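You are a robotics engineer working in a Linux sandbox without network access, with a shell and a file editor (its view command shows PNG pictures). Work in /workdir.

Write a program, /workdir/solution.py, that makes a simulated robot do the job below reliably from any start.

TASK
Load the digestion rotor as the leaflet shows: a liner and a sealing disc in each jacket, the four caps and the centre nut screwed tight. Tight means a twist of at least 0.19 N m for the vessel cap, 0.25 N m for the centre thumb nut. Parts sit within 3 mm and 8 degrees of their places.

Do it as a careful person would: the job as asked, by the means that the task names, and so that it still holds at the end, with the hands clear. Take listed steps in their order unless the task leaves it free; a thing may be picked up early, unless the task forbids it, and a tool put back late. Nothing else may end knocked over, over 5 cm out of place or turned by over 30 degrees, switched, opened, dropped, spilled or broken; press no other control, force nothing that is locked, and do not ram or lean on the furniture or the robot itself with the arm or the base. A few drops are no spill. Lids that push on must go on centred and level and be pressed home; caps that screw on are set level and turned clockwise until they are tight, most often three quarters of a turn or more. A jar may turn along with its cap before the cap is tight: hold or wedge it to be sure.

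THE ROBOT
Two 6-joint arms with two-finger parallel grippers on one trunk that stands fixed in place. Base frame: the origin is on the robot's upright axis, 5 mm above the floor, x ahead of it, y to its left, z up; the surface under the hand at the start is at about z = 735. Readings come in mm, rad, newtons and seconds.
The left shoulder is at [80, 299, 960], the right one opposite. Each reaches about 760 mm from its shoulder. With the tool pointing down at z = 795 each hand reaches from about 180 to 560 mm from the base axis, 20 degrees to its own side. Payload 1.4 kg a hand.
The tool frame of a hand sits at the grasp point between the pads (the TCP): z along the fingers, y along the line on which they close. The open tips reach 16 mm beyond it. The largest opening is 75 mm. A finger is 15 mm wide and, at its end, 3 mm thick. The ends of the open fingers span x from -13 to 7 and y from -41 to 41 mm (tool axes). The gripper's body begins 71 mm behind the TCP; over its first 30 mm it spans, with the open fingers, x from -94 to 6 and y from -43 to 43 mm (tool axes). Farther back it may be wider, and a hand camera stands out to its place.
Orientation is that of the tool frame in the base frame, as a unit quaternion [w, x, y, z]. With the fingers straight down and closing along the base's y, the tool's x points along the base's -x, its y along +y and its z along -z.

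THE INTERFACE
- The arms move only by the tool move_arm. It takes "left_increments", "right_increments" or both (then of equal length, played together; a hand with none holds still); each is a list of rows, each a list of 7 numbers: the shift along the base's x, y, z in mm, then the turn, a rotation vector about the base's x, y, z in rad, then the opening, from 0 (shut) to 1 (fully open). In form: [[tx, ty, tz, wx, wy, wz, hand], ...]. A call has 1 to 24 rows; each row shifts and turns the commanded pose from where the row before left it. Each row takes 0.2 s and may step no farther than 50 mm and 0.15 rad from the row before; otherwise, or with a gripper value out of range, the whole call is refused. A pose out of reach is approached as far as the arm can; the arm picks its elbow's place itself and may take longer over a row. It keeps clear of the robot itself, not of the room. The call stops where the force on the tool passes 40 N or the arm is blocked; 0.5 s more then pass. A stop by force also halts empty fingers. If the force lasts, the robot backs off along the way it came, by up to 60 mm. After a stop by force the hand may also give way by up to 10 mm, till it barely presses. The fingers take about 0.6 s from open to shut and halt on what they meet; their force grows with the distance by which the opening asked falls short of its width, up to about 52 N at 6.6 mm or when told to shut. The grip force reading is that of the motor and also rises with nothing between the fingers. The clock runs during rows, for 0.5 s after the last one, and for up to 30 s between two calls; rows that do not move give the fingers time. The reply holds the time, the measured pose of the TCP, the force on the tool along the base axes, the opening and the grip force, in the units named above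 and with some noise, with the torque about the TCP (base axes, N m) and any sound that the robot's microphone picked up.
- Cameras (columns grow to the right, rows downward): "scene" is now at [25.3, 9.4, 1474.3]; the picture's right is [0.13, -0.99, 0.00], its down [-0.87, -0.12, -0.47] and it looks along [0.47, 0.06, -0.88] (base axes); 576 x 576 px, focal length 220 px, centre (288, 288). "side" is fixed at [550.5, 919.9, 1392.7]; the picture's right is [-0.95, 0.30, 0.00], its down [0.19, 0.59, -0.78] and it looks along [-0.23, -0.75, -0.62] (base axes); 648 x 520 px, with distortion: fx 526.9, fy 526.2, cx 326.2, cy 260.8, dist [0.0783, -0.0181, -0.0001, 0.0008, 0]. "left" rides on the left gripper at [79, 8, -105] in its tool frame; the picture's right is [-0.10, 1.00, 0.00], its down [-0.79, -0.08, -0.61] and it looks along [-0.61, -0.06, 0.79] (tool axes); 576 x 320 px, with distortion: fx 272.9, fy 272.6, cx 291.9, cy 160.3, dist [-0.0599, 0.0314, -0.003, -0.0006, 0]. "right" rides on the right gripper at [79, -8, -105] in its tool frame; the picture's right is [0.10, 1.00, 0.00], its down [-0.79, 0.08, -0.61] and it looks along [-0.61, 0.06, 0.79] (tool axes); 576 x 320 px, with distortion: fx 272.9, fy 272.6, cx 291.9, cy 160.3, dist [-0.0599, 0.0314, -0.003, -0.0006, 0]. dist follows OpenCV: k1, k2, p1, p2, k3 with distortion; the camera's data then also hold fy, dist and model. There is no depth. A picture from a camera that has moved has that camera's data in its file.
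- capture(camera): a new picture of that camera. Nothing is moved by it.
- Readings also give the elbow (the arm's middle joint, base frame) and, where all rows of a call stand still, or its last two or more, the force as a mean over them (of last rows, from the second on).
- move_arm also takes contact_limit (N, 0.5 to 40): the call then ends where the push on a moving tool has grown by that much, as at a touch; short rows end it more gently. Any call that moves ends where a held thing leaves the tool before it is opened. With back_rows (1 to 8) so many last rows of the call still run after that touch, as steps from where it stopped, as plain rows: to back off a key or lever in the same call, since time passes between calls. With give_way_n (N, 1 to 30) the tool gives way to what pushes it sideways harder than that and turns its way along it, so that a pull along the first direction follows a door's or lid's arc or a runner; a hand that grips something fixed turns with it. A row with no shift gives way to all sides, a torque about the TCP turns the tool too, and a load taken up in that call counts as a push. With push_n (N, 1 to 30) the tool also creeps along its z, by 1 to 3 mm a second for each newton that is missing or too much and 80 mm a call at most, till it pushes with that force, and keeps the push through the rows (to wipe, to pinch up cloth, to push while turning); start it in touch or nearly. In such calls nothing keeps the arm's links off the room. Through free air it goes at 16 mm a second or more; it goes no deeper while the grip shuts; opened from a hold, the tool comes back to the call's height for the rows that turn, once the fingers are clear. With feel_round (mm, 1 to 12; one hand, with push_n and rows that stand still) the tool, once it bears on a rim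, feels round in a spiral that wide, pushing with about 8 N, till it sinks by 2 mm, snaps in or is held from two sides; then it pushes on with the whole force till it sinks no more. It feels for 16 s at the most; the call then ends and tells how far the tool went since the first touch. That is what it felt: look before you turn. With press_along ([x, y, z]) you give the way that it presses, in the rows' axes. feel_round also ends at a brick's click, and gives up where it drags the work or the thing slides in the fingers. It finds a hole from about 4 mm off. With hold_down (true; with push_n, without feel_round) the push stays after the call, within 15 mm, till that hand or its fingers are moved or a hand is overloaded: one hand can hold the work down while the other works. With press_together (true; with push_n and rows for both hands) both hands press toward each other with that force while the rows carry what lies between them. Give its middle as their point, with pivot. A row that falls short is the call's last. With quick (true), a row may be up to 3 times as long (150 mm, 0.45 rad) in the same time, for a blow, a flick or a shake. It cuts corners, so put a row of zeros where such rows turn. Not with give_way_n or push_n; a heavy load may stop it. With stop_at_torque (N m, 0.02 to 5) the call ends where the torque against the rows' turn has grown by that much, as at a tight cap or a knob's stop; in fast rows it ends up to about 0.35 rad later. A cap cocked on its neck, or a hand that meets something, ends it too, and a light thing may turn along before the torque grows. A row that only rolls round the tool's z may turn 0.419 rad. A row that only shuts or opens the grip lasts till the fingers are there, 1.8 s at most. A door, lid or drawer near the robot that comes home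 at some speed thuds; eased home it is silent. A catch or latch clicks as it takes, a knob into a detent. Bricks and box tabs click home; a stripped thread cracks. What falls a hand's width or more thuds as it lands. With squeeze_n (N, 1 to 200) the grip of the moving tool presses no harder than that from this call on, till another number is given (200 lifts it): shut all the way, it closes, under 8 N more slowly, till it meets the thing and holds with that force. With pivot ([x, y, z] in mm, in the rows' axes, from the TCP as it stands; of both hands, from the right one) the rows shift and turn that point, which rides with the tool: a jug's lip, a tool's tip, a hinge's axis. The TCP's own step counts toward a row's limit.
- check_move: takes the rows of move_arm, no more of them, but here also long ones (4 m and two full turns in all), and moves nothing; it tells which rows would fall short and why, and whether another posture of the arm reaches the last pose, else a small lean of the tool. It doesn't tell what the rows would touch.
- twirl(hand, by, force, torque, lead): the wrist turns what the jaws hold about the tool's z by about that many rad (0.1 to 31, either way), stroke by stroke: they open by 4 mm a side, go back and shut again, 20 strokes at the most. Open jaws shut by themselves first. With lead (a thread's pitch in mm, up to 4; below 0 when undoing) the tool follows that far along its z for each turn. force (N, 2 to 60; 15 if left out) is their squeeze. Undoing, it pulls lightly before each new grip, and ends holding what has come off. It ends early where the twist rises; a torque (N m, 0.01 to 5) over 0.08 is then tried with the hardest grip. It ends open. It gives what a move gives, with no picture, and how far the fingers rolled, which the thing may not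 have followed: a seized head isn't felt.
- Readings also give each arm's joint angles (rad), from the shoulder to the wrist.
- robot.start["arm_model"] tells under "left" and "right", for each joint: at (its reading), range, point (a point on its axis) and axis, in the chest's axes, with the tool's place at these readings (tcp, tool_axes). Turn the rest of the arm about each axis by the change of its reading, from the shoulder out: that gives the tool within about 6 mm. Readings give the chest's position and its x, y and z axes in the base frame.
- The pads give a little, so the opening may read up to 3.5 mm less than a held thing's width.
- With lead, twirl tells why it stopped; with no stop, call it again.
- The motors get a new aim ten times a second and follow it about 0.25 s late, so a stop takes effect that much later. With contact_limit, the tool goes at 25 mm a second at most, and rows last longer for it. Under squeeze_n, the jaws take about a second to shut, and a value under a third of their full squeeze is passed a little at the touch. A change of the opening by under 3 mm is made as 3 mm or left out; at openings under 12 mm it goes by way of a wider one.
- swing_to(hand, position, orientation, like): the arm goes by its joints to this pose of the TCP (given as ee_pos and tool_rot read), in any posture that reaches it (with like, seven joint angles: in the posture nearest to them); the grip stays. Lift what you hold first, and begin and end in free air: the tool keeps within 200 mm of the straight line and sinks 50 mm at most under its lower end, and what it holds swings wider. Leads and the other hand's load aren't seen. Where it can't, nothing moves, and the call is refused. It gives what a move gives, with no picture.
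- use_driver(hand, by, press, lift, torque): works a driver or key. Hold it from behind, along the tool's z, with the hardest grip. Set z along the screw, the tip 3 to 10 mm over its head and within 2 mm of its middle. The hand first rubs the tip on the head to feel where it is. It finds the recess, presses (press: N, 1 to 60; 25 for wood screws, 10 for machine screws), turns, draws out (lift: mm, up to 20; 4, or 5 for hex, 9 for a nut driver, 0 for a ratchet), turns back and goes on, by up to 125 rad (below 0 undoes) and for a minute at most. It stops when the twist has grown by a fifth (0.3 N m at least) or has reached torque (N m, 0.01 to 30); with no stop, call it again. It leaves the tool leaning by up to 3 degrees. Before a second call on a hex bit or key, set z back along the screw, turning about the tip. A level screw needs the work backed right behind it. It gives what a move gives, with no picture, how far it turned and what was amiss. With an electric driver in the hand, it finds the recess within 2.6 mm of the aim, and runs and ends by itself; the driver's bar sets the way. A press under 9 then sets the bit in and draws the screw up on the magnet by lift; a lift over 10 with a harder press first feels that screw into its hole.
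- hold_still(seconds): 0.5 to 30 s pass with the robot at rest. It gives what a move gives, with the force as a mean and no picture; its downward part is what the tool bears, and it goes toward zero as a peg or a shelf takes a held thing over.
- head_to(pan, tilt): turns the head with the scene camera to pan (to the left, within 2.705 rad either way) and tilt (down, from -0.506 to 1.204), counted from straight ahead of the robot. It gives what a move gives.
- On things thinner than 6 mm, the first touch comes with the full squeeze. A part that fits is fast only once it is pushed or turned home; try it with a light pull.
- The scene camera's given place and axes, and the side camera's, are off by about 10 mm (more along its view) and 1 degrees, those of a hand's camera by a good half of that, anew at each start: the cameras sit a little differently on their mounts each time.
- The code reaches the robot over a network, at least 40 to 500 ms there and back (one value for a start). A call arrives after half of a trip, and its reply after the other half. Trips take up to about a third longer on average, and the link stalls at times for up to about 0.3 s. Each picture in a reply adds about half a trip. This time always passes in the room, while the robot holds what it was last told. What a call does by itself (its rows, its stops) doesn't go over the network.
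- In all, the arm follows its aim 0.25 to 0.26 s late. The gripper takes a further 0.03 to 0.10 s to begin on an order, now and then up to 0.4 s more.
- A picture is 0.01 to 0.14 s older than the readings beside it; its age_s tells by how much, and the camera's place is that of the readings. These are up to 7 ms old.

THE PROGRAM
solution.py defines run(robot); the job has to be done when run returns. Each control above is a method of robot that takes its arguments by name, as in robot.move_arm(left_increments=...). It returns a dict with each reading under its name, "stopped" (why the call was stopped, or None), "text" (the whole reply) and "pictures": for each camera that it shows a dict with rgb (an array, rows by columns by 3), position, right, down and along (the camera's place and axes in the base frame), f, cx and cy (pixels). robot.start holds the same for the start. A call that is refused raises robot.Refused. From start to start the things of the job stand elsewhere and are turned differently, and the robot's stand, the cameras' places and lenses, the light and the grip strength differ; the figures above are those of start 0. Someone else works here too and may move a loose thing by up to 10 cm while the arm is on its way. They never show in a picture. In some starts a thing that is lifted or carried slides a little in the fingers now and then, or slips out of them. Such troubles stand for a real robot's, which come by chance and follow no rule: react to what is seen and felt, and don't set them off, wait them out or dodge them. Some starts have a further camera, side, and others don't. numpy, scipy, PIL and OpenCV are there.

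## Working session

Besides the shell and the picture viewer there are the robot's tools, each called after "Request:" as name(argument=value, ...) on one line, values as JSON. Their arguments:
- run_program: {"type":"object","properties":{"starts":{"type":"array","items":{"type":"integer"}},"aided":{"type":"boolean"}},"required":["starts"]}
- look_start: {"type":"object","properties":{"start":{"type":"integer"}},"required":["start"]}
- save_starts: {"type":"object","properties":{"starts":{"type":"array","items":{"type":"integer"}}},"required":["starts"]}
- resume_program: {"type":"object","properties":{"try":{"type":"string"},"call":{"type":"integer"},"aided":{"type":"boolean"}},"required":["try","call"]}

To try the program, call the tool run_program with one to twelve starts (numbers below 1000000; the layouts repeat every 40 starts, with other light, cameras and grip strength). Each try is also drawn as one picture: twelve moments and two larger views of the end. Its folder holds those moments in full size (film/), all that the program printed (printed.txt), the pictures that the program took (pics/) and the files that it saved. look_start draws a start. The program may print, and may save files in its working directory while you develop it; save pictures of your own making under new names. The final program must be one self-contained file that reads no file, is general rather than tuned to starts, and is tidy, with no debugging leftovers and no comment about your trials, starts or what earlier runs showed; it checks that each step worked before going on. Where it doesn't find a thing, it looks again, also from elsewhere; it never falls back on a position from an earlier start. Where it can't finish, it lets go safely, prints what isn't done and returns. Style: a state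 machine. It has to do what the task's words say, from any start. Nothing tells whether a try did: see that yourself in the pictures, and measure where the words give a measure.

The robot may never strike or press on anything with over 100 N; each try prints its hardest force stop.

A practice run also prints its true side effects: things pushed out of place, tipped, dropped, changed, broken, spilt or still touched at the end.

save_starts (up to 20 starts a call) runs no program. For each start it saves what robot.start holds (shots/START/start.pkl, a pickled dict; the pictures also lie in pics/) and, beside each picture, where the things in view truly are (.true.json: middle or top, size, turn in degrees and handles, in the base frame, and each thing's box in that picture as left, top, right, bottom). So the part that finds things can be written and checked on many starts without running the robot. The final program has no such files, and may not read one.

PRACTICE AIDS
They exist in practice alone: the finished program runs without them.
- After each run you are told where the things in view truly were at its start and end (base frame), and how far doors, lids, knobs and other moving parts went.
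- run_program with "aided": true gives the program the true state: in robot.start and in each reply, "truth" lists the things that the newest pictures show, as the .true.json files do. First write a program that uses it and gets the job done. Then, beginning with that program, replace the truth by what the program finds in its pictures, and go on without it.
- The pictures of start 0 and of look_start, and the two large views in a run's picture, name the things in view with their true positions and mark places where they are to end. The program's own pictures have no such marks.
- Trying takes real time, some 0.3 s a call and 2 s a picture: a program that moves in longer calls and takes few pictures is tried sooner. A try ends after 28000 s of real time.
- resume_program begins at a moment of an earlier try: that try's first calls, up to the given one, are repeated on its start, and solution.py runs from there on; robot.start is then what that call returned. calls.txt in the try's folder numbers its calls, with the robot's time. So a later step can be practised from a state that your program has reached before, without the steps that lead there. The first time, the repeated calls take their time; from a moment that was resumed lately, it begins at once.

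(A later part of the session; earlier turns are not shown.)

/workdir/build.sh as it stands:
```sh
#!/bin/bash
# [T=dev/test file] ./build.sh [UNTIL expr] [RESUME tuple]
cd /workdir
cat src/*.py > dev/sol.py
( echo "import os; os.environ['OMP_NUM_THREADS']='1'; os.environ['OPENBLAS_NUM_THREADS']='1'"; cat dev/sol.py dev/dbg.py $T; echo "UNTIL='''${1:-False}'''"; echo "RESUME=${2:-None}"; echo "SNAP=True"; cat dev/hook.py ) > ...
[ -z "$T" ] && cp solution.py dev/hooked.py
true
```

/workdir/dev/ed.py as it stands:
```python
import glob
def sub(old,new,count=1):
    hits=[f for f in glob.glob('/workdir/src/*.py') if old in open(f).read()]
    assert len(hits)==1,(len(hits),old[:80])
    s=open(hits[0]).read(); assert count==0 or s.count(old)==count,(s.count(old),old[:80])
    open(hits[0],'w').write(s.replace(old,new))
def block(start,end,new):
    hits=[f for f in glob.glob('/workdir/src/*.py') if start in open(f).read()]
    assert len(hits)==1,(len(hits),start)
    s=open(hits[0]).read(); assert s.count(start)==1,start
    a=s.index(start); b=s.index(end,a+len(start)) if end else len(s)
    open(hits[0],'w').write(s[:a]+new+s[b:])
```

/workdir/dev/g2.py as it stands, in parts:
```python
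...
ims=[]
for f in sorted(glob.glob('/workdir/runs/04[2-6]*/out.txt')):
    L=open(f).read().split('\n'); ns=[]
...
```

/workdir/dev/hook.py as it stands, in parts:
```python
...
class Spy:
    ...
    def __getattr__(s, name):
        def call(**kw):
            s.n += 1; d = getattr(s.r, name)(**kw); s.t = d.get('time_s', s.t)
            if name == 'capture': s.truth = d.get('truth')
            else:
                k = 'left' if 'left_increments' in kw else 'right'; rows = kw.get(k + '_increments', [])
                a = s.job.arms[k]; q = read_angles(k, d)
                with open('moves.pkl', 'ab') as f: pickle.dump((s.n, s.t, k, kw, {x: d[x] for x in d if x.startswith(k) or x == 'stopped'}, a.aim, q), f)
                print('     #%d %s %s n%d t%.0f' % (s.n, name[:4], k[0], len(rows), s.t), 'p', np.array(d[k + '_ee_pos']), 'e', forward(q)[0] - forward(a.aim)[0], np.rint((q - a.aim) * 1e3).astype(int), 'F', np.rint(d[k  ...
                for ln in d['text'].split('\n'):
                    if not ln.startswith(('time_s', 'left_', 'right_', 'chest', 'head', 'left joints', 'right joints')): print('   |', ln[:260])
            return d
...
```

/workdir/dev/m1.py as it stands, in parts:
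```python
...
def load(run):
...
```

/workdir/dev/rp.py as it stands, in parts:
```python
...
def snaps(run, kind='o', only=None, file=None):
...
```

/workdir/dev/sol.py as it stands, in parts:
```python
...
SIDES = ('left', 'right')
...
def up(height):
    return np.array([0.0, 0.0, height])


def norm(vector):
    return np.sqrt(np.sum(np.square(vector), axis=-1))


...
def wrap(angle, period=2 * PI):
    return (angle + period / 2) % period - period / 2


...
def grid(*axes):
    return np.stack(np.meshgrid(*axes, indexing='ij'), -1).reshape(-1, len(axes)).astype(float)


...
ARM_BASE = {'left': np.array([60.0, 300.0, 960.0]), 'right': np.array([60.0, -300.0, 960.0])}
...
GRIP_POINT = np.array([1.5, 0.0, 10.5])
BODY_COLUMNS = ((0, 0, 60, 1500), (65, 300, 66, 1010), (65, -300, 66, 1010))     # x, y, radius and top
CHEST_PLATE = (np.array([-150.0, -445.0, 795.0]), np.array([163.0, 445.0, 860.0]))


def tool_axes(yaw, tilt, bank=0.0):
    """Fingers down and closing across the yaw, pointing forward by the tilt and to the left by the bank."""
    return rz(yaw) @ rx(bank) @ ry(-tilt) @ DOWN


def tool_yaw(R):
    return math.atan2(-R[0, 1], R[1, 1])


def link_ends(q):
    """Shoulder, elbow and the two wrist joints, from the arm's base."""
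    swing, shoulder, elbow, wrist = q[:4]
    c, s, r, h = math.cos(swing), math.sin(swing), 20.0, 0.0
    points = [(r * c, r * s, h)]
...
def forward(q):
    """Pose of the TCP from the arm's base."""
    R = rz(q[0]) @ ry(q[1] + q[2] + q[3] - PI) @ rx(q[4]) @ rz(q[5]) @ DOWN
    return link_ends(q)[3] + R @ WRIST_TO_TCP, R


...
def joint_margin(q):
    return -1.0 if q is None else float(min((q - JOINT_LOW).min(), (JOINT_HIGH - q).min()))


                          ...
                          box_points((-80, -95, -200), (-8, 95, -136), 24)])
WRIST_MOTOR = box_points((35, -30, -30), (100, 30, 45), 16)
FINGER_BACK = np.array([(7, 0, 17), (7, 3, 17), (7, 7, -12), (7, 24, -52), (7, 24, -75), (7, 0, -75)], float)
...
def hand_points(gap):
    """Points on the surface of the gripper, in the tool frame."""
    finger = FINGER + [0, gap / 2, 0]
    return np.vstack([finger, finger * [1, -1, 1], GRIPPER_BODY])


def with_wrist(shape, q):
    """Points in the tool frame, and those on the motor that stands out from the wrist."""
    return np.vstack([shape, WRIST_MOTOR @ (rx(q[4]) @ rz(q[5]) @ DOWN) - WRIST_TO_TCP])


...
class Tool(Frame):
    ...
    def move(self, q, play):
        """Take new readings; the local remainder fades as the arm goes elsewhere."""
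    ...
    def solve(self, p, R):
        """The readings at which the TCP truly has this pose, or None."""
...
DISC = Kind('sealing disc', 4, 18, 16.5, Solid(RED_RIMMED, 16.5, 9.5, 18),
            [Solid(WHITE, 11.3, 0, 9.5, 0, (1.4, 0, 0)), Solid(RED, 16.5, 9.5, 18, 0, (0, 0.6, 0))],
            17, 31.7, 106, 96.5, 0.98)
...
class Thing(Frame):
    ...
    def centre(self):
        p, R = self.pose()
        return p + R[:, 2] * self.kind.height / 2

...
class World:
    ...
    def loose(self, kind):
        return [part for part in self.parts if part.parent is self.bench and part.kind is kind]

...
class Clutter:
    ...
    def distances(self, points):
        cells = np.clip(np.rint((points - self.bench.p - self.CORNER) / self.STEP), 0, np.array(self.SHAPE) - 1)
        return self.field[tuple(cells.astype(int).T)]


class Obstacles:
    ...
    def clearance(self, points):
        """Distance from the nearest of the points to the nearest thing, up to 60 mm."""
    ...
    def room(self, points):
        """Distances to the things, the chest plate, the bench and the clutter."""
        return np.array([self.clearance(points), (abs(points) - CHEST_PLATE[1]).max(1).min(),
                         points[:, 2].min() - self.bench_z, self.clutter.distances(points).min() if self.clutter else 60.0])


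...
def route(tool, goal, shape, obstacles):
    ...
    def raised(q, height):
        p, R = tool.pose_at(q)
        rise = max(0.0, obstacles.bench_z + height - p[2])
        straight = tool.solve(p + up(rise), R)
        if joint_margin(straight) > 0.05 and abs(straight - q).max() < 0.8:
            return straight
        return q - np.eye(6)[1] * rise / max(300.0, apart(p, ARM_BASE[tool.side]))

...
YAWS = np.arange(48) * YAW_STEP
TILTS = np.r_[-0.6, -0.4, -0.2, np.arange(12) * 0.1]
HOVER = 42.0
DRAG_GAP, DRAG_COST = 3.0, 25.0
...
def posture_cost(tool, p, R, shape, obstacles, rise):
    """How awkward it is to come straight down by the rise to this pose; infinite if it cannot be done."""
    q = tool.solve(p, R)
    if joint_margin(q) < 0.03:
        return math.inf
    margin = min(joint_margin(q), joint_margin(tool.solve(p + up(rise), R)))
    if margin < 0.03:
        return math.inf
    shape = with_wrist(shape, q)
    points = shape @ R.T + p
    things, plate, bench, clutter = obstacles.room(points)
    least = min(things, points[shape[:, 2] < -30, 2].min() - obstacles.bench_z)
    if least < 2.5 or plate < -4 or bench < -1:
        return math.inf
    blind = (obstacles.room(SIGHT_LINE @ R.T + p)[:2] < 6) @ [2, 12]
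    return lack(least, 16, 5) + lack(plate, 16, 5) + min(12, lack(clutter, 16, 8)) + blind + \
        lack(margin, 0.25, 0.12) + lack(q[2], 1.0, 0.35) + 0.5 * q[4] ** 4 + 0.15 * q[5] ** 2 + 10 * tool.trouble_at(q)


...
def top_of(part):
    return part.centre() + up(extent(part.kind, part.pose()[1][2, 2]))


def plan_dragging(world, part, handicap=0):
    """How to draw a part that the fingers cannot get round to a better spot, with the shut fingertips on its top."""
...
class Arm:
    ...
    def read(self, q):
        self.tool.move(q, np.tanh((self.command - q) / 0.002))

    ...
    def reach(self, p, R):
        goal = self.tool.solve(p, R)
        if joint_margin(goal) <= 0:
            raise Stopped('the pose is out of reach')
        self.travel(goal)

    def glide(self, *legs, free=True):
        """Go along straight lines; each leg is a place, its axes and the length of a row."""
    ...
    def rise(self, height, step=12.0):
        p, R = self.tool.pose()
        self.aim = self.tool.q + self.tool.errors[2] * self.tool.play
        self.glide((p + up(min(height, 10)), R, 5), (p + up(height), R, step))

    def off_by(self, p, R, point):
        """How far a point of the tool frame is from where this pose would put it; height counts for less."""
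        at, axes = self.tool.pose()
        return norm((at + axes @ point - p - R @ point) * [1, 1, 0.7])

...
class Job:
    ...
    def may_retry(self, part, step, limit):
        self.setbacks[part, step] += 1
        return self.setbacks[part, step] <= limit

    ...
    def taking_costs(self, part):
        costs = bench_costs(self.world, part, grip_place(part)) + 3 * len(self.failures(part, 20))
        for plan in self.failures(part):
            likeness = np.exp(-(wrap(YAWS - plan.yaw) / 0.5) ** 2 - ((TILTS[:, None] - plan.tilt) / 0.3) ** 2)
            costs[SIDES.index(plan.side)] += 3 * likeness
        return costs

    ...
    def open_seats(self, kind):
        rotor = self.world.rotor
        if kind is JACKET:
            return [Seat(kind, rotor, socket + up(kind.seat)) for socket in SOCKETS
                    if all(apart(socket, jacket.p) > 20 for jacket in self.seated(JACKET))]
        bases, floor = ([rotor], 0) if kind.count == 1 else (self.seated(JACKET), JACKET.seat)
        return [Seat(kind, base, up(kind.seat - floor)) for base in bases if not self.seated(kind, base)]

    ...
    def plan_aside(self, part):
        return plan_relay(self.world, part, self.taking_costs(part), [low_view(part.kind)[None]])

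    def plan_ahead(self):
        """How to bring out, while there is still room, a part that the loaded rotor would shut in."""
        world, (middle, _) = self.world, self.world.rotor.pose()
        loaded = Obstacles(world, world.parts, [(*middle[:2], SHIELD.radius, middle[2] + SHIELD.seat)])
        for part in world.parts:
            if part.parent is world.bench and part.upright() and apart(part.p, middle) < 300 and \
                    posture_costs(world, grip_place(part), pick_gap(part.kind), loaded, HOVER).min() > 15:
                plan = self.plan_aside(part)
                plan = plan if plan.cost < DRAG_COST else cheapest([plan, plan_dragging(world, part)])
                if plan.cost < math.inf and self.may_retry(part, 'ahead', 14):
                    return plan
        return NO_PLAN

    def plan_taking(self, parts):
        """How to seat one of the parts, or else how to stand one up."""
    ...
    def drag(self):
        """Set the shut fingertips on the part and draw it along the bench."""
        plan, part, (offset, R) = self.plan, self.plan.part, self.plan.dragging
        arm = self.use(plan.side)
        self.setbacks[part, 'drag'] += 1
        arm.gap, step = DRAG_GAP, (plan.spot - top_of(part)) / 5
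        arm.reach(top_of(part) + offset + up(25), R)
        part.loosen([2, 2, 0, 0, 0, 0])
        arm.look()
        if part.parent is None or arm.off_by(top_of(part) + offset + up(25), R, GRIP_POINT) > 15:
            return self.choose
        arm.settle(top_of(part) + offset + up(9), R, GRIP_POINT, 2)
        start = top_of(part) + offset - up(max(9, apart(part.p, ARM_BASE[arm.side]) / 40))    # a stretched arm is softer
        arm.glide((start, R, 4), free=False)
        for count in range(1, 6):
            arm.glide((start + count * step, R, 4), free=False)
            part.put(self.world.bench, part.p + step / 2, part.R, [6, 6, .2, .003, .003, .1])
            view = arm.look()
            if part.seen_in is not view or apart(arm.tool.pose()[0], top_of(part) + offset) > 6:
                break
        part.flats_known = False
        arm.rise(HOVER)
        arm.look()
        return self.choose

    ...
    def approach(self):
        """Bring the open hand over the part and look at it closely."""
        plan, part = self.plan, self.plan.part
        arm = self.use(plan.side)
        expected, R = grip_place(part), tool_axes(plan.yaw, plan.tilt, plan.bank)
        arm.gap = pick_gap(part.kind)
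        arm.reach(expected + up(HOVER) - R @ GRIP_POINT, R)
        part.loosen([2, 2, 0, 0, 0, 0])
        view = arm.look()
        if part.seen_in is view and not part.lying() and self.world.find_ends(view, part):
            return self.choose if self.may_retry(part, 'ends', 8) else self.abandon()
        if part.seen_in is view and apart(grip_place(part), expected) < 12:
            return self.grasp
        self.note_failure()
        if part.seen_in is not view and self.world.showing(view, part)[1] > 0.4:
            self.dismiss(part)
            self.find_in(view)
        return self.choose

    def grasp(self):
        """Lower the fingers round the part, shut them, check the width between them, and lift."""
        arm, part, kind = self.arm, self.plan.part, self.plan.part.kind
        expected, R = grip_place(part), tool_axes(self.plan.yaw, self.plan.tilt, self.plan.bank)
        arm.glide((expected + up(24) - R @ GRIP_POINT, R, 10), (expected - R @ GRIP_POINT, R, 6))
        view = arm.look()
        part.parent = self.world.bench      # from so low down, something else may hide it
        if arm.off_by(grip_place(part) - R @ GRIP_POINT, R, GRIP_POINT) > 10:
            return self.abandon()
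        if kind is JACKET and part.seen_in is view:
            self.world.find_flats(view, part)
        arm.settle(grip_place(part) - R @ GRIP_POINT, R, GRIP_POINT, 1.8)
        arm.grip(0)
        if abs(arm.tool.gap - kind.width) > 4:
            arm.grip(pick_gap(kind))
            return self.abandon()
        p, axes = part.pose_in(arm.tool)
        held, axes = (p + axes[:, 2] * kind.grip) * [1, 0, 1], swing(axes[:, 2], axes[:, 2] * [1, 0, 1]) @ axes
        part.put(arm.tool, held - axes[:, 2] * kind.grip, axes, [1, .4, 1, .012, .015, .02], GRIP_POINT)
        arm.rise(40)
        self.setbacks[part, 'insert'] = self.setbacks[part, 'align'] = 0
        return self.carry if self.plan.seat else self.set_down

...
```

```bash
cd /workdir/dev && sed -n 1,30p hook.py; cat > g5.py <<'EOF'
from rp import *
import re
np.set_printoptions(precision=2,suppress=True,linewidth=200)
def boxd(pts):
    d=np.c_[pts[:,0]-163, abs(pts[:,1])-445, np.maximum(pts[:,2]-860,795-pts[:,2])]
    return np.where(d.max(1)>0, norm(np.maximum(d,0)), d.max(1))
ok=[]
for f in sorted(glob.glob('/workdir/runs/04*/moves.pkl')):
    txt=open(f.replace('moves.pkl','out.txt')).read()
    bad={int(m.group(1)) for m in re.finditer(r"#(\d+) move[^\n]*\n[^\n]*robot's body",txt)}
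    with open(f,'rb') as h:
        while True:
            try: n,t,k,kw,d,aim,q=pickle.load(h)
            except EOFError: break
            gap=d[k+'_finger_gap']
            def cl(q):
                p,R=forward(q); sh=with_wrist(hand_points(gap),q); pts=sh@R.T+p+ARM_BASE[k]; dd=boxd(pts); i=dd.argmin()
                sh2=with_wrist(hand_points(75),q); d2=boxd(sh2@R.T+p+ARM_BASE[k])
                return dd.min(), sh[i].round(0), pts[i].round(0), d2.min()
            if n in bad: print(f.split('/')[-2],n,k,'gap',gap,'at %.1f'%cl(q)[0],cl(q)[1],cl(q)[2],'open %.1f'%cl(q)[3],'aim %.1f'%cl(aim)[0],cl(aim)[1])
            else:
                p=forward(q)[0]+ARM_BASE[k]
                if p[0]<300: ok.append((cl(q)[0],f.split('/')[-2],n,gap,*cl(q)[1:]))
for x in sorted(ok,key=lambda x:x[0])[:40:2]: print('%.1f'%x[0],*x[1:-1],'%.1f'%x[-1])
EOF
python g5.py
```

```text
# ================= development hooks (not part of the final program)
import sys, os, time, pickle, traceback, types
np.set_printoptions(precision=1, suppress=True, linewidth=220)
_G = types.SimpleNamespace(**globals())
class Spy:
    def __init__(s, r, n=0): s.r, s.start, s.Refused, s.n, s.t, s.truth, s.job = r, r.start, r.Refused, n, 0, None, None
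    def __getattr__(s, name):
        def call(**kw):
            s.n += 1; d = getattr(s.r, name)(**kw); s.t = d.get('time_s', s.t)
            if name == 'capture': s.truth = d.get('truth')
            else:
                k = 'left' if 'left_increments' in kw else 'right'; rows = kw.get(k + '_increments', [])
                a = s.job.arms[k]; q = read_angles(k, d)
                with open('moves.pkl', 'ab') as f: pickle.dump((s.n, s.t, k, kw, {x: d[x] for x in d if x.startswith(k) or x == 'stopped'}, a.aim, q), f)
                print('     #%d %s %s n%d t%.0f' % (s.n, name[:4], k[0], len(rows), s.t), 'p', np.array(d[k + '_ee_pos']), 'e', forward(q)[0] - forward(a.aim)[0], np.rint((q - a.aim) * 1e3).astype(int), 'F', np.rint(d[k + '_force']).astype(int), 'Tz', d[k + '_wrist_torque'][2], 'gap', d[k + '_finger_gap'], *['%s=%s' % i for i in kw.items() if 'incr' not in i[0]])
                for ln in d['text'].split('\n'):
                    if not ln.startswith(('time_s', 'left_', 'right_', 'chest', 'head', 'left joints', 'right joints')): print('   |', ln[:260])
            return d
        return call
def _short(t): return t.kind.name.split()[-1][0]
_fails = []
def _hook(spy):
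    conf, fm = World.confirm, World.find_missing
    def confirm(W, v, t):
        r = conf(W, v, t)
        if r is False: _fails.append(t)
        return r
    def find_missing(W, v):
041_start37 345 right gap 52.1 at 13.0 [  7.  41. -22.] [176. 164. 862.] open 2.6 aim 4.6 [  7.  49. -50.]
041_start44 148 right gap 56.7 at 0.5 [  7.  47. -33.] [163. -96. 857.] open -5.9 aim -2.4 [  7.  53. -55.]
041_start44 152 right gap 56.7 at 1.0 [ 7. 35.  5.] [164. -96. 859.] open -5.5 aim -4.2 [ 7. 33. 11.]
045_start217 44 left gap 3.6 at 12.7 [7. 8. 5.] [176. 274. 794.] open -1.8 aim 1.6 [  6.  43. -66.]
045_start217 48 left gap 3.0 at 12.9 [ 7.  4. 16.] [176. 267. 804.] open -7.2 aim 7.1 [ 7. 11. -6.]
045_start217 50 left gap 42.0 at -1.4 [ 7. 24. 16.] [162. 282. 829.] open -10.4 aim 0.1 [ 7. 24. 16.]
045_start217 54 left gap 3.9 at 12.9 [ 7.  5. 16.] [176. 269. 838.] open -5.7 aim 1.0 [  6.  43. -66.]
045_start217 58 left gap 3.9 at 9.7 [ 7.  5. 16.] [173. 267. 856.] open 5.2 aim 6.7 [ 7. 12. -6.]
045_start217 62 left gap 3.6 at 11.0 [ 7.  5. 16.] [174. 266. 856.] open 4.8 aim -1.5 [  6.  43. -66.]
045_start217 66 left gap 3.0 at 11.1 [ 7.  4. 16.] [174. 268. 857.] open 4.9 aim -0.2 [  6.  43. -66.]
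045_start217 70 left gap 2.1 at 14.4 [ 7.  4. 16.] [177. 264. 843.] open -3.2 aim 7.3 [ 7. 11. -6.]
045_start217 74 left gap 2.4 at 11.3 [ 7.  4. 16.] [174. 263. 855.] open 5.9 aim 5.4 [  7.  13. -11.]
045_start217 78 left gap 2.7 at 9.2 [ 7.  4. 16.] [172. 266. 856.] open 8.5 aim 5.6 [ 7. 11. -6.]
045_start217 82 left gap 3.3 at 11.2 [ 7.  5. 16.] [174. 269. 856.] open 7.3 aim 1.8 [  6.  43. -66.]
045_start217 86 left gap 2.7 at 10.6 [ 7.  4. 16.] [174. 268. 857.] open 5.5 aim -0.4 [  6.  43. -66.]
045_start217 90 left gap 3.3 at 13.4 [ 7.  5. 16.] [176. 264. 853.] open 4.9 aim 6.7 [ 7. 11. -6.]
045_start217 94 left gap 2.4 at 12.7 [ 7.  4. 16.] [176. 266. 852.] open 3.0 aim 5.2 [  7.  13. -11.]
045_start217 98 left gap 2.7 at 13.0 [ 7.  4. 16.] [176. 266. 852.] open 5.2 aim 7.0 [ 7. 11. -6.]
046_start137 493 left gap 2.9 at 4.0 [ 7.  4. 16.] [165. 273. 792.] open 3.3 aim 2.7 [7. 8. 5.]
046_start137 497 left gap 3.8 at 1.0 [ 7.  5. 16.] [164. 274. 836.] open -0.0 aim 0.7 [7. 8. 5.]
046_start137 504 left gap 2.2 at 2.0 [ 7. -4. 16.] [165. 271. 796.] open -3.6 aim 10.5 [-18.  -7.   5.]
046_start137 508 left gap 51.1 at 2.2 [  7. -29.  16.] [165. 244. 814.] open 1.0 aim 4.0 [  7. -29.  16.]
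046_start137 512 left gap 2.3 at 3.5 [ 7. -4. 16.] [167. 268. 851.] open -0.8 aim 9.7 [ 7. -8.  5.]
046_start137 547 left gap 3.4 at 0.3 [ 7.  6. 11.] [163. 277. 797.] open -1.2 aim 3.9 [7. 8. 5.]
046_start137 551 left gap 2.9 at 3.4 [ 7. -4. 16.] [166. 267. 835.] open 3.3 aim 6.7 [-18.  -8.   5.]
046_start137 555 left gap 51.8 at 1.1 [  7. -26.  16.] [163. 245. 861.] open 1.5 aim 2.0 [  7. -31.  11.]
046_start137 593 left gap 3.6 at 4.9 [ 7.  5. 16.] [166. 276. 791.] open 3.6 aim 4.1 [7. 8. 5.]
046_start137 597 left gap 51.7 at 2.6 [ 7. 29. 16.] [166. 300. 822.] open 2.6 aim 2.0 [  7. -31.  11.]
046_start137 632 left gap 2.2 at 3.7 [ 7. -6. 11.] [167. 267. 795.] open 1.4 aim 8.2 [-18.  -7.   5.]
046_start137 636 left gap 52.0 at -0.1 [  7. -29.  16.] [163. 243. 830.] open -0.8 aim 3.1 [  7. -31.  11.]
046_start137 640 left gap 3.6 at 26.3 [ 7.  5. 16.] [189. 261. 796.] open -5.9 aim 4.7 [7. 8. 5.]
046_start177 24 left gap 2.3 at 14.1 [  6.  43. -66.] [176. 299. 866.] open 1.7 aim 3.5 [  6.  43. -66.]
046_start177 28 left gap 2.5 at 12.5 [ 7.  4. 16.] [176. 269. 808.] open -7.2 aim 9.4 [ 7. 11. -6.]
046_start177 32 left gap 3.1 at 12.8 [ 7.  5. 16.] [176. 269. 849.] open -2.3 aim 3.4 [  6.  43. -66.]
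046_start177 36 left gap 2.3 at 14.0 [ 7.  4. 16.] [177. 265. 852.] open 2.1 aim 7.1 [ 7. 11. -6.]
046_start177 40 left gap 2.5 at 14.2 [ 7.  4. 16.] [177. 265. 819.] open -8.2 aim 8.4 [ 7. 11. -6.]
046_start177 44 left gap 3.2 at 6.2 [ 7.  5. 16.] [169. 270. 858.] open 2.4 aim 3.3 [  6.  43. -66.]
046_start177 48 left gap 2.3 at 11.1 [ 7.  4. 16.] [174. 265. 794.] open -3.8 aim 2.5 [  6.  43. -66.]
046_start177 52 left gap 2.7 at 11.2 [ 7.  4. 16.] [174. 263. 810.] open -8.2 aim 8.2 [ 7. 11. -6.]
046_start177 56 left gap 3.2 at 13.4 [ 7.  5. 16.] [176. 264. 847.] open -1.0 aim 6.7 [ 7. 11. -6.]
046_start177 60 left gap 2.5 at 11.2 [ 7.  4. 16.] [174. 271. 797.] open -5.0 aim 3.2 [  6.  43. -66.]
046_start177 64 left gap 3.2 at 9.2 [ 7.  5. 16.] [172. 267. 823.] open -10.1 aim 9.0 [ 7. 11. -6.]
046_start177 68 left gap 2.5 at 8.0 [7. 8. 5.] [171. 271. 797.] open -3.8 aim 7.1 [ 7. 11. -6.]
046_start177 72 left gap 3.1 at 5.1 [ 7.  5. 16.] [168. 270. 811.] open -10.6 aim 6.6 [ 7. 11. -6.]
046_start177 76 left gap 2.2 at 11.8 [ 7.  4. 16.] [175. 269. 797.] open -3.7 aim 3.1 [  6.  43. -66.]
046_start57 494 left gap 2.4 at 4.2 [7. 8. 5.] [167. 276. 795.] open 1.6 aim 5.9 [-18.   8.   5.]
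046_start57 501 left gap 4.0 at 2.9 [ 7.  7. 11.] [164. 278. 792.] open 0.5 aim 6.9 [ 7. 10. -0.]
046_start57 505 left gap 4.0 at 9.2 [-4. -5. 16.] [172. 259. 858.] open 8.9 aim 8.4 [  6. -43. -66.]
046_start57 512 left gap 2.8 at 4.2 [ 7. -8.  5.] [167. 262. 795.] open 1.1 aim 12.0 [ 7. -9. -0.]
046_start57 514 left gap 41.8 at 2.8 [  7. -27.   5.] [166. 243. 797.] open 1.4 aim -1.8 [  7. -24.  16.]
046_start57 516 left gap 41.8 at 0.5 [  7. -26.  11.] [164. 245. 798.] open -0.9 aim -2.0 [  7. -24.  16.]
046_start57 554 left gap 2.8 at 3.6 [7. 8. 5.] [167. 273. 796.] open -1.7 aim 7.5 [ 7.  9. -0.]
046_start57 558 left gap 3.2 at 2.5 [ 7.  5. 16.] [165. 269. 828.] open -3.8 aim 8.6 [ 7. 10. -0.]
-2.5 046_start57 503 42.0 [ 7. 24. 16.] [161. 295. 830.] -4.1
-2.1 046_start57 603 3.2 [-86. -43. -66.] [161. 198. 857.] -30.0
-1.8 041_start37 328 51.5 [ 103.   22. -132.] [161.  72. 854.] -8.3
-1.3 046_start57 496 41.6 [ 7. 24. 16.] [162. 293. 831.] -2.4
-0.7 046_start177 53 41.8 [ 7. 24. 16.] [162. 279. 818.] -9.6
-0.5 046_start57 556 41.6 [ 7. 24. 16.] [163. 288. 830.] -3.1
-0.4 046_start177 29 41.6 [ 7. 24. 16.] [163. 285. 815.] -9.6
-0.2 041_start44 153 56.7 [ 7. 33. 11.] [163. -97. 854.] -6.9
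-0.0 046_start177 65 41.2 [ 7. 24. 16.] [163. 282. 829.] -9.2
0.2 046_start137 505 41.2 [  7. -24.  16.] [163. 252. 799.] -2.5
0.3 046_start177 54 41.8 [ 7. 24. 16.] [163. 279. 860.] 3.7
0.4 041_start44 149 56.7 [  7.  47. -33.] [163. -96. 858.] -6.0
0.8 046_start137 595 41.6 [ 7. 24. 16.] [164. 295. 837.] 0.3
0.9 046_start177 838 3.1 [-94. -43. -66.] [164. 186. 855.] -23.6
0.9 046_start177 62 41.6 [ 7. 24. 16.] [164. 289. 838.] -6.6
1.0 046_start177 33 42.1 [ 7. 24. 16.] [164. 285. 854.] -2.5
1.0 046_start57 555 41.6 [ 7. 25. 11.] [162. 290. 794.] -0.9
1.1 046_start137 510 51.1 [  7. -29.  16.] [164. 243. 853.] -0.1
1.1 046_start137 581 51.8 [  7. -31.  11.] [164. 242. 796.] 0.5
1.2 046_start137 538 51.3 [  7. -30.  11.] [164. 243. 796.] 0.6
```

```bash
cd /workdir/dev && cat > e.py <<'EOF'
from ed import *
sub("""CHEST_PLATE = (np.array([-150.0, -445.0, 795.0]), np.array([163.0, 445.0, 860.0]))

""","""CHEST_PLATE = (np.array([-150.0, -445.0, 795.0]), np.array([163.0, 445.0, 860.0]))
SLANT = 0.6     # of the way out from under the chest plate


def above(point, height):
    \"\"\"The point so far over another; near the chest plate, the way up slants away from it.\"\"\"
    x, y, _ = CHEST_PLATE[1] + 45 - abs(point)
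    return point + [max(0.0, min(x, y, SLANT * height)), 0, height]


def from_plate(points):
    \"\"\"By how much the nearest of these points clears the chest plate on its way up.\"\"\"
    points = points + np.maximum(0, CHEST_PLATE[0][2] - points[:, 2:]) * [SLANT, 0, 0]
    return (abs(points) - CHEST_PLATE[1]).max(1).min()

""")
sub("""WRIST_MOTOR = box""","""OPEN_TIPS = grid((-13, 7), (-41, 41), (16, -25))      # the robot keeps these clear of itself, whatever the opening
WRIST_MOTOR = box""")
sub("""        return np.array([self.clearance(points), (abs(points) - CHEST_PLATE[1]).max(1).min(),
                         points[:, 2].min() - self.bench_z, self.clutter.distances(points).min() if self.clutter else 60.0])
""","""        return np.array([self.clearance(points), from_plate(points), points[:, 2].min() - self.bench_z,
                         self.clutter.distances(points).min() if self.clutter else 60.0])
""")
sub("straight = tool.solve(p + up(rise), R)","straight = tool.solve(above(p, rise), R)")
sub("joint_margin(tool.solve(p + up(rise), R)))","joint_margin(tool.solve(above(p, rise), R)))")
sub("How awkward it is to come straight down by the rise","How awkward it is to come down by the rise")
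sub("""    least = min(things, points[shape[:, 2] < -30, 2].min() - obstacles.bench_z)
""","""    least = min(things, points[shape[:, 2] < -30, 2].min() - obstacles.bench_z)
    plate = min(plate, from_plate(OPEN_TIPS @ R.T + p) + 4)
""")
sub("self.glide((p + up(min(height, 10)), R, 5), (p + up(height), R, step))","self.glide((above(p, min(height, 10)), R, 5), (above(p, height), R, step))")
sub("arm.reach(expected + up(HOVER) - R @ GRIP_POINT, R)","arm.reach(above(expected, HOVER) - R @ GRIP_POINT, R)")
sub("arm.glide((expected + up(24) - R @ GRIP_POINT, R, 10)","arm.glide((above(expected, 24) - R @ GRIP_POINT, R, 10)")
sub("arm.reach(top_of(part) + offset + up(25), R)","arm.reach(above(top_of(part), 25) + offset, R)")
sub("arm.off_by(top_of(part) + offset + up(25), R, GRIP_POINT)","arm.off_by(above(top_of(part), 25) + offset, R, GRIP_POINT)")
EOF
python e.py; cd ..; ./build.sh "spy.n>2500"; cd dev; cat > g6.py <<'EOF'
from rp import *
import time
np.set_printoptions(precision=1,suppress=True,linewidth=200)
for run,ns in (('046_start137',[477]),('046_start57',[478]),('046_start177',[22,711]),('045_start217',[41,42,43])):
    seen=set()
    for n,j,e in snaps(run,'s',ns):
        if n in seen: continue
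        seen.add(n)
        W=j.world
        for part in W.loose(DISC):
            if part.p[0]>200: continue
            t=time.time()
            c=j.taking_costs(part)
            print(run,n,part.centre(),[ (SIDES[s],TILTS[np.unravel_index(c[s].argmin(),c[s].shape)[0]].round(2),wrap(YAWS[np.unravel_index(c[s].argmin(),c[s].shape)[1]]).round(2),c[s].min().round(1)) for s in (0,1)])
            p=j.plan_aside(part); print('  aside',round(p.cost,1),p.side,p.tilt,p.yaw,p.spot)
            if j.open_seats(DISC): p=j.plan_taking([part]); print('  take',round(p.cost,1),p.side,p.tilt,p.yaw,p.spot)
            p=plan_dragging(W,part); print('  drag',round(p.cost,1),p.side,p.tilt,p.yaw,p.spot, time.time()-t)
EOF
python g6.py
```

```text
046_start137 477 [169.6 268.9 755. ] [('left', np.float64(-0.6), np.float64(-0.13), np.float64(12.3)), ('right', np.float64(-0.6), np.float64(0.0), np.float64(inf))]
  aside 20.4 left -0.6 6.152285613280011 [310. 300. 746.]
  take 17.5 left -0.6 6.152285613280011 None
  drag 55.8 right 0.55 0.08873880833695032 [169.6 208.9 764. ] 8.297547817230225
046_start57 478 [169.4 268.  748.4] [('left', np.float64(-0.6), np.float64(-0.13), np.float64(12.3)), ('right', np.float64(-0.6), np.float64(0.0), np.float64(inf))]
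  aside 20.6 left -0.6 6.152285613280011 [325.  300.  739.4]
  take 17.5 left -0.6 6.152285613280011 None
  drag 54.8 left -0.4 0.2744350141441027 [224.8 291.  757.4] 8.661905527114868
046_start177 22 [168.1 268.2 743.6] [('left', np.float64(-0.6), np.float64(0.0), np.float64(inf)), ('right', np.float64(-0.6), np.float64(0.0), np.float64(inf))]
  aside inf left -0.6 0.0 [ 370.  -210.   734.6]
  drag 61.9 left -0.4 0.36147554867661214 [228.1 268.2 752.6] 5.606409072875977
046_start177 711 [168.9 267.  743. ] [('left', np.float64(-0.6), np.float64(0.26), np.float64(12.3)), ('right', np.float64(-0.6), np.float64(0.0), np.float64(inf))]
  aside 20.5 left -0.6 0.2617993877991494 [325. 300. 734.]
  take 16.6 left -0.6 0.2617993877991494 None
  drag 54.3 left -0.5 0.1890119087235676 [224.3 290.  752. ] 8.807594776153564
045_start217 42 [169.3 269.3 742.2] [('left', np.float64(-0.6), np.float64(0.0), np.float64(inf)), ('right', np.float64(-0.6), np.float64(0.0), np.float64(inf))]
  aside inf left -0.6 0.0 [ 370.  -210.   733.2]
  drag 56.0 left -0.5 0.20932950605605055 [229.3 269.3 751.2] 5.196558237075806
045_start217 43 [169.3 269.4 742.1] [('left', np.float64(-0.6), np.float64(0.0), np.float64(inf)), ('right', np.float64(-0.6), np.float64(0.0), np.float64(inf))]
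  aside inf left -0.6 0.0 [ 370.  -210.   733.1]
  drag 56.1 left -0.5 0.2101586555447509 [229.3 269.4 751.1] 5.129922151565552
```

```bash
cd /workdir && grep -E "^== #[0-9]{1,2} .* drag " runs/0[34]*/out.txt | grep -v "start177\|start217" | sed -e 's/runs\///; s/\/out.txt//' | tr -s ' ' | cut -c1-150 | head -30; echo; grep -hE "^== #[0-9]+ .* drag " runs/04*/out.txt | grep -oE "cost [0-9.]+" | awk '{print int($2/5)*5}' | sort -n | uniq -c
```

```text
031_start88:== #18 t47 w57 drag sealing disc 12 [723.8 -20.8 738.9] right cost 31.6 tilt 0.90 yaw 2.26 [700.8 -76.2 756.9]
031_start88:== #35 t77 w100 drag sealing disc 12 [714.1 -39.6 739. ] right cost 28.1 tilt 0.90 yaw 2.24 [691.2 -95. 757. ]
031_start88:== #46 t96 w128 drag sealing disc 12 [710. -48.2 740. ] right cost 27.6 tilt 0.90 yaw 2.23 [ 687.1 -103.7 758. ]
031_start88:== #56 t112 w148 drag sealing disc 12 [702.9 -54.4 740.1] right cost 27.0 tilt 1.05 yaw 1.48 [ 680. -109.9 758.1]
036_start48:== #20 t49 w65 drag sealing disc 11 [727.3 -25.8 731.7] right cost 32.2 tilt 0.90 yaw 2.25 [704.3 -81.3 749.7]
036_start48:== #34 t77 w100 drag sealing disc 11 [725. -30.7 734.8] right cost 29.9 tilt 0.90 yaw -0.94 [682.6 -73.2 752.8]
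036_start48:== #48 t104 w125 drag sealing disc 11 [721.5 -35.9 734.9] right cost 28.6 tilt 0.90 yaw -0.94 [679. -78.4 752.9]
036_start48:== #62 t123 w148 drag sealing disc 11 [716.9 -39.3 734.8] right cost 28.6 tilt 0.85 yaw -1.48 [674.5 -81.8 752.8]
036_start48:== #73 t139 w169 drag sealing disc 11 [715.1 -43.5 734.6] right cost 28.9 tilt 0.80 yaw -1.47 [692.2 -98.9 752.6]
036_start48:== #85 t157 w199 drag sealing disc 11 [713.8 -47.6 734.9] right cost 28.4 tilt 0.80 yaw -1.22 [671.4 -90. 753. ]
037_start48:== #20 t49 w60 drag sealing disc 11 [727. -25.4 730.5] right cost 32.5 tilt 0.90 yaw 2.25 [704.1 -80.8 748.5]
037_start48:== #34 t77 w88 drag sealing disc 11 [723.1 -32.6 734.4] right cost 28.7 tilt 0.90 yaw -0.94 [680.7 -75.1 752.4]
037_start48:== #48 t104 w120 drag sealing disc 11 [720.1 -38.8 733.6] right cost 28.6 tilt 0.90 yaw -0.95 [677.7 -81.3 751.6]
037_start48:== #60 t122 w143 drag sealing disc 11 [716.4 -41.5 733.7] right cost 29.0 tilt 0.90 yaw 2.24 [693.5 -96.9 751.7]
037_start48:== #72 t147 w175 drag sealing disc 11 [712.9 -44.6 733.5] right cost 28.8 tilt 0.80 yaw -1.47 [ 689.9 -100.1 751.5]
037_start48:== #84 t173 w209 drag sealing disc 11 [712.9 -49.5 733.9] right cost 28.1 tilt 0.80 yaw -1.22 [670.5 -92. 752. ]
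039_start48:== #20 t49 w39 drag sealing disc 12 [727.2 -25.9 732.2] right cost 32.2 tilt 0.90 yaw 2.25 [704.2 -81.4 750.3]
039_start48:== #36 t82 w66 drag sealing disc 12 [724. -32.4 734.6] right cost 29.0 tilt 0.90 yaw -0.94 [681.5 -74.9 752.6]
040_start48:== #20 t49 w43 drag sealing disc 11 [727.2 -25.5 731.5] right cost 32.5 tilt 0.90 yaw 2.25 [704.2 -80.9 749.5]
040_start48:== #41 t84 w73 drag sealing disc 11 [711. -67.4 733.1] right cost 26.6 tilt 0.90 yaw 1.97 [ 668.6 -109.8 751.1]
040_start8:== #20 t47 w43 drag sealing disc 12 [722.5 -32.8 732.3] right cost 31.3 tilt 0.90 yaw 2.25 [699.6 -88.2 750.4]
040_start88:== #18 t47 w41 drag sealing disc 12 [723.9 -20.6 737.9] right cost 32.0 tilt 0.90 yaw 2.26 [700.9 -76. 755.9]
040_start88:== #38 t79 w71 drag sealing disc 12 [706.6 -61.8 738.3] right cost 27.0 tilt 0.90 yaw 1.98 [ 664.2 -104.2 756.3]
041_start48:== #20 t50 w61 drag sealing disc 11 [727.2 -25.3 730.8] right cost 32.6 tilt 0.90 yaw 2.25 [704.3 -80.7 748.8]
041_start48:== #41 t85 w98 drag sealing disc 11 [712.6 -68.4 733.2] right cost 26.6 tilt 0.90 yaw 1.96 [ 670.2 -110.8 751.2]

     16 25
     12 30
      4 35
      4 40
      7 45
      6 50
      3 55
      4 60
      6 65
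      7 70
      6 75
      6 80
      6 85
      5 90
      6 95
      3 100
      3 105
      4 110
```

```bash
cd /workdir/dev && cat > e.py <<'EOF'
from ed import *
sub("if plan.cost < math.inf and self.may_retry(part, 'ahead', 14):","if plan.cost < 2 * DRAG_COST and self.may_retry(part, 'ahead', 14):")
EOF
python e.py; cd ..; ./build.sh "spy.n>2500"; awk 'length>130' dev/sol.py; df -h /workdir | tail -1
```

```text
/dev/vda        252G   29G   53G  35% /
```

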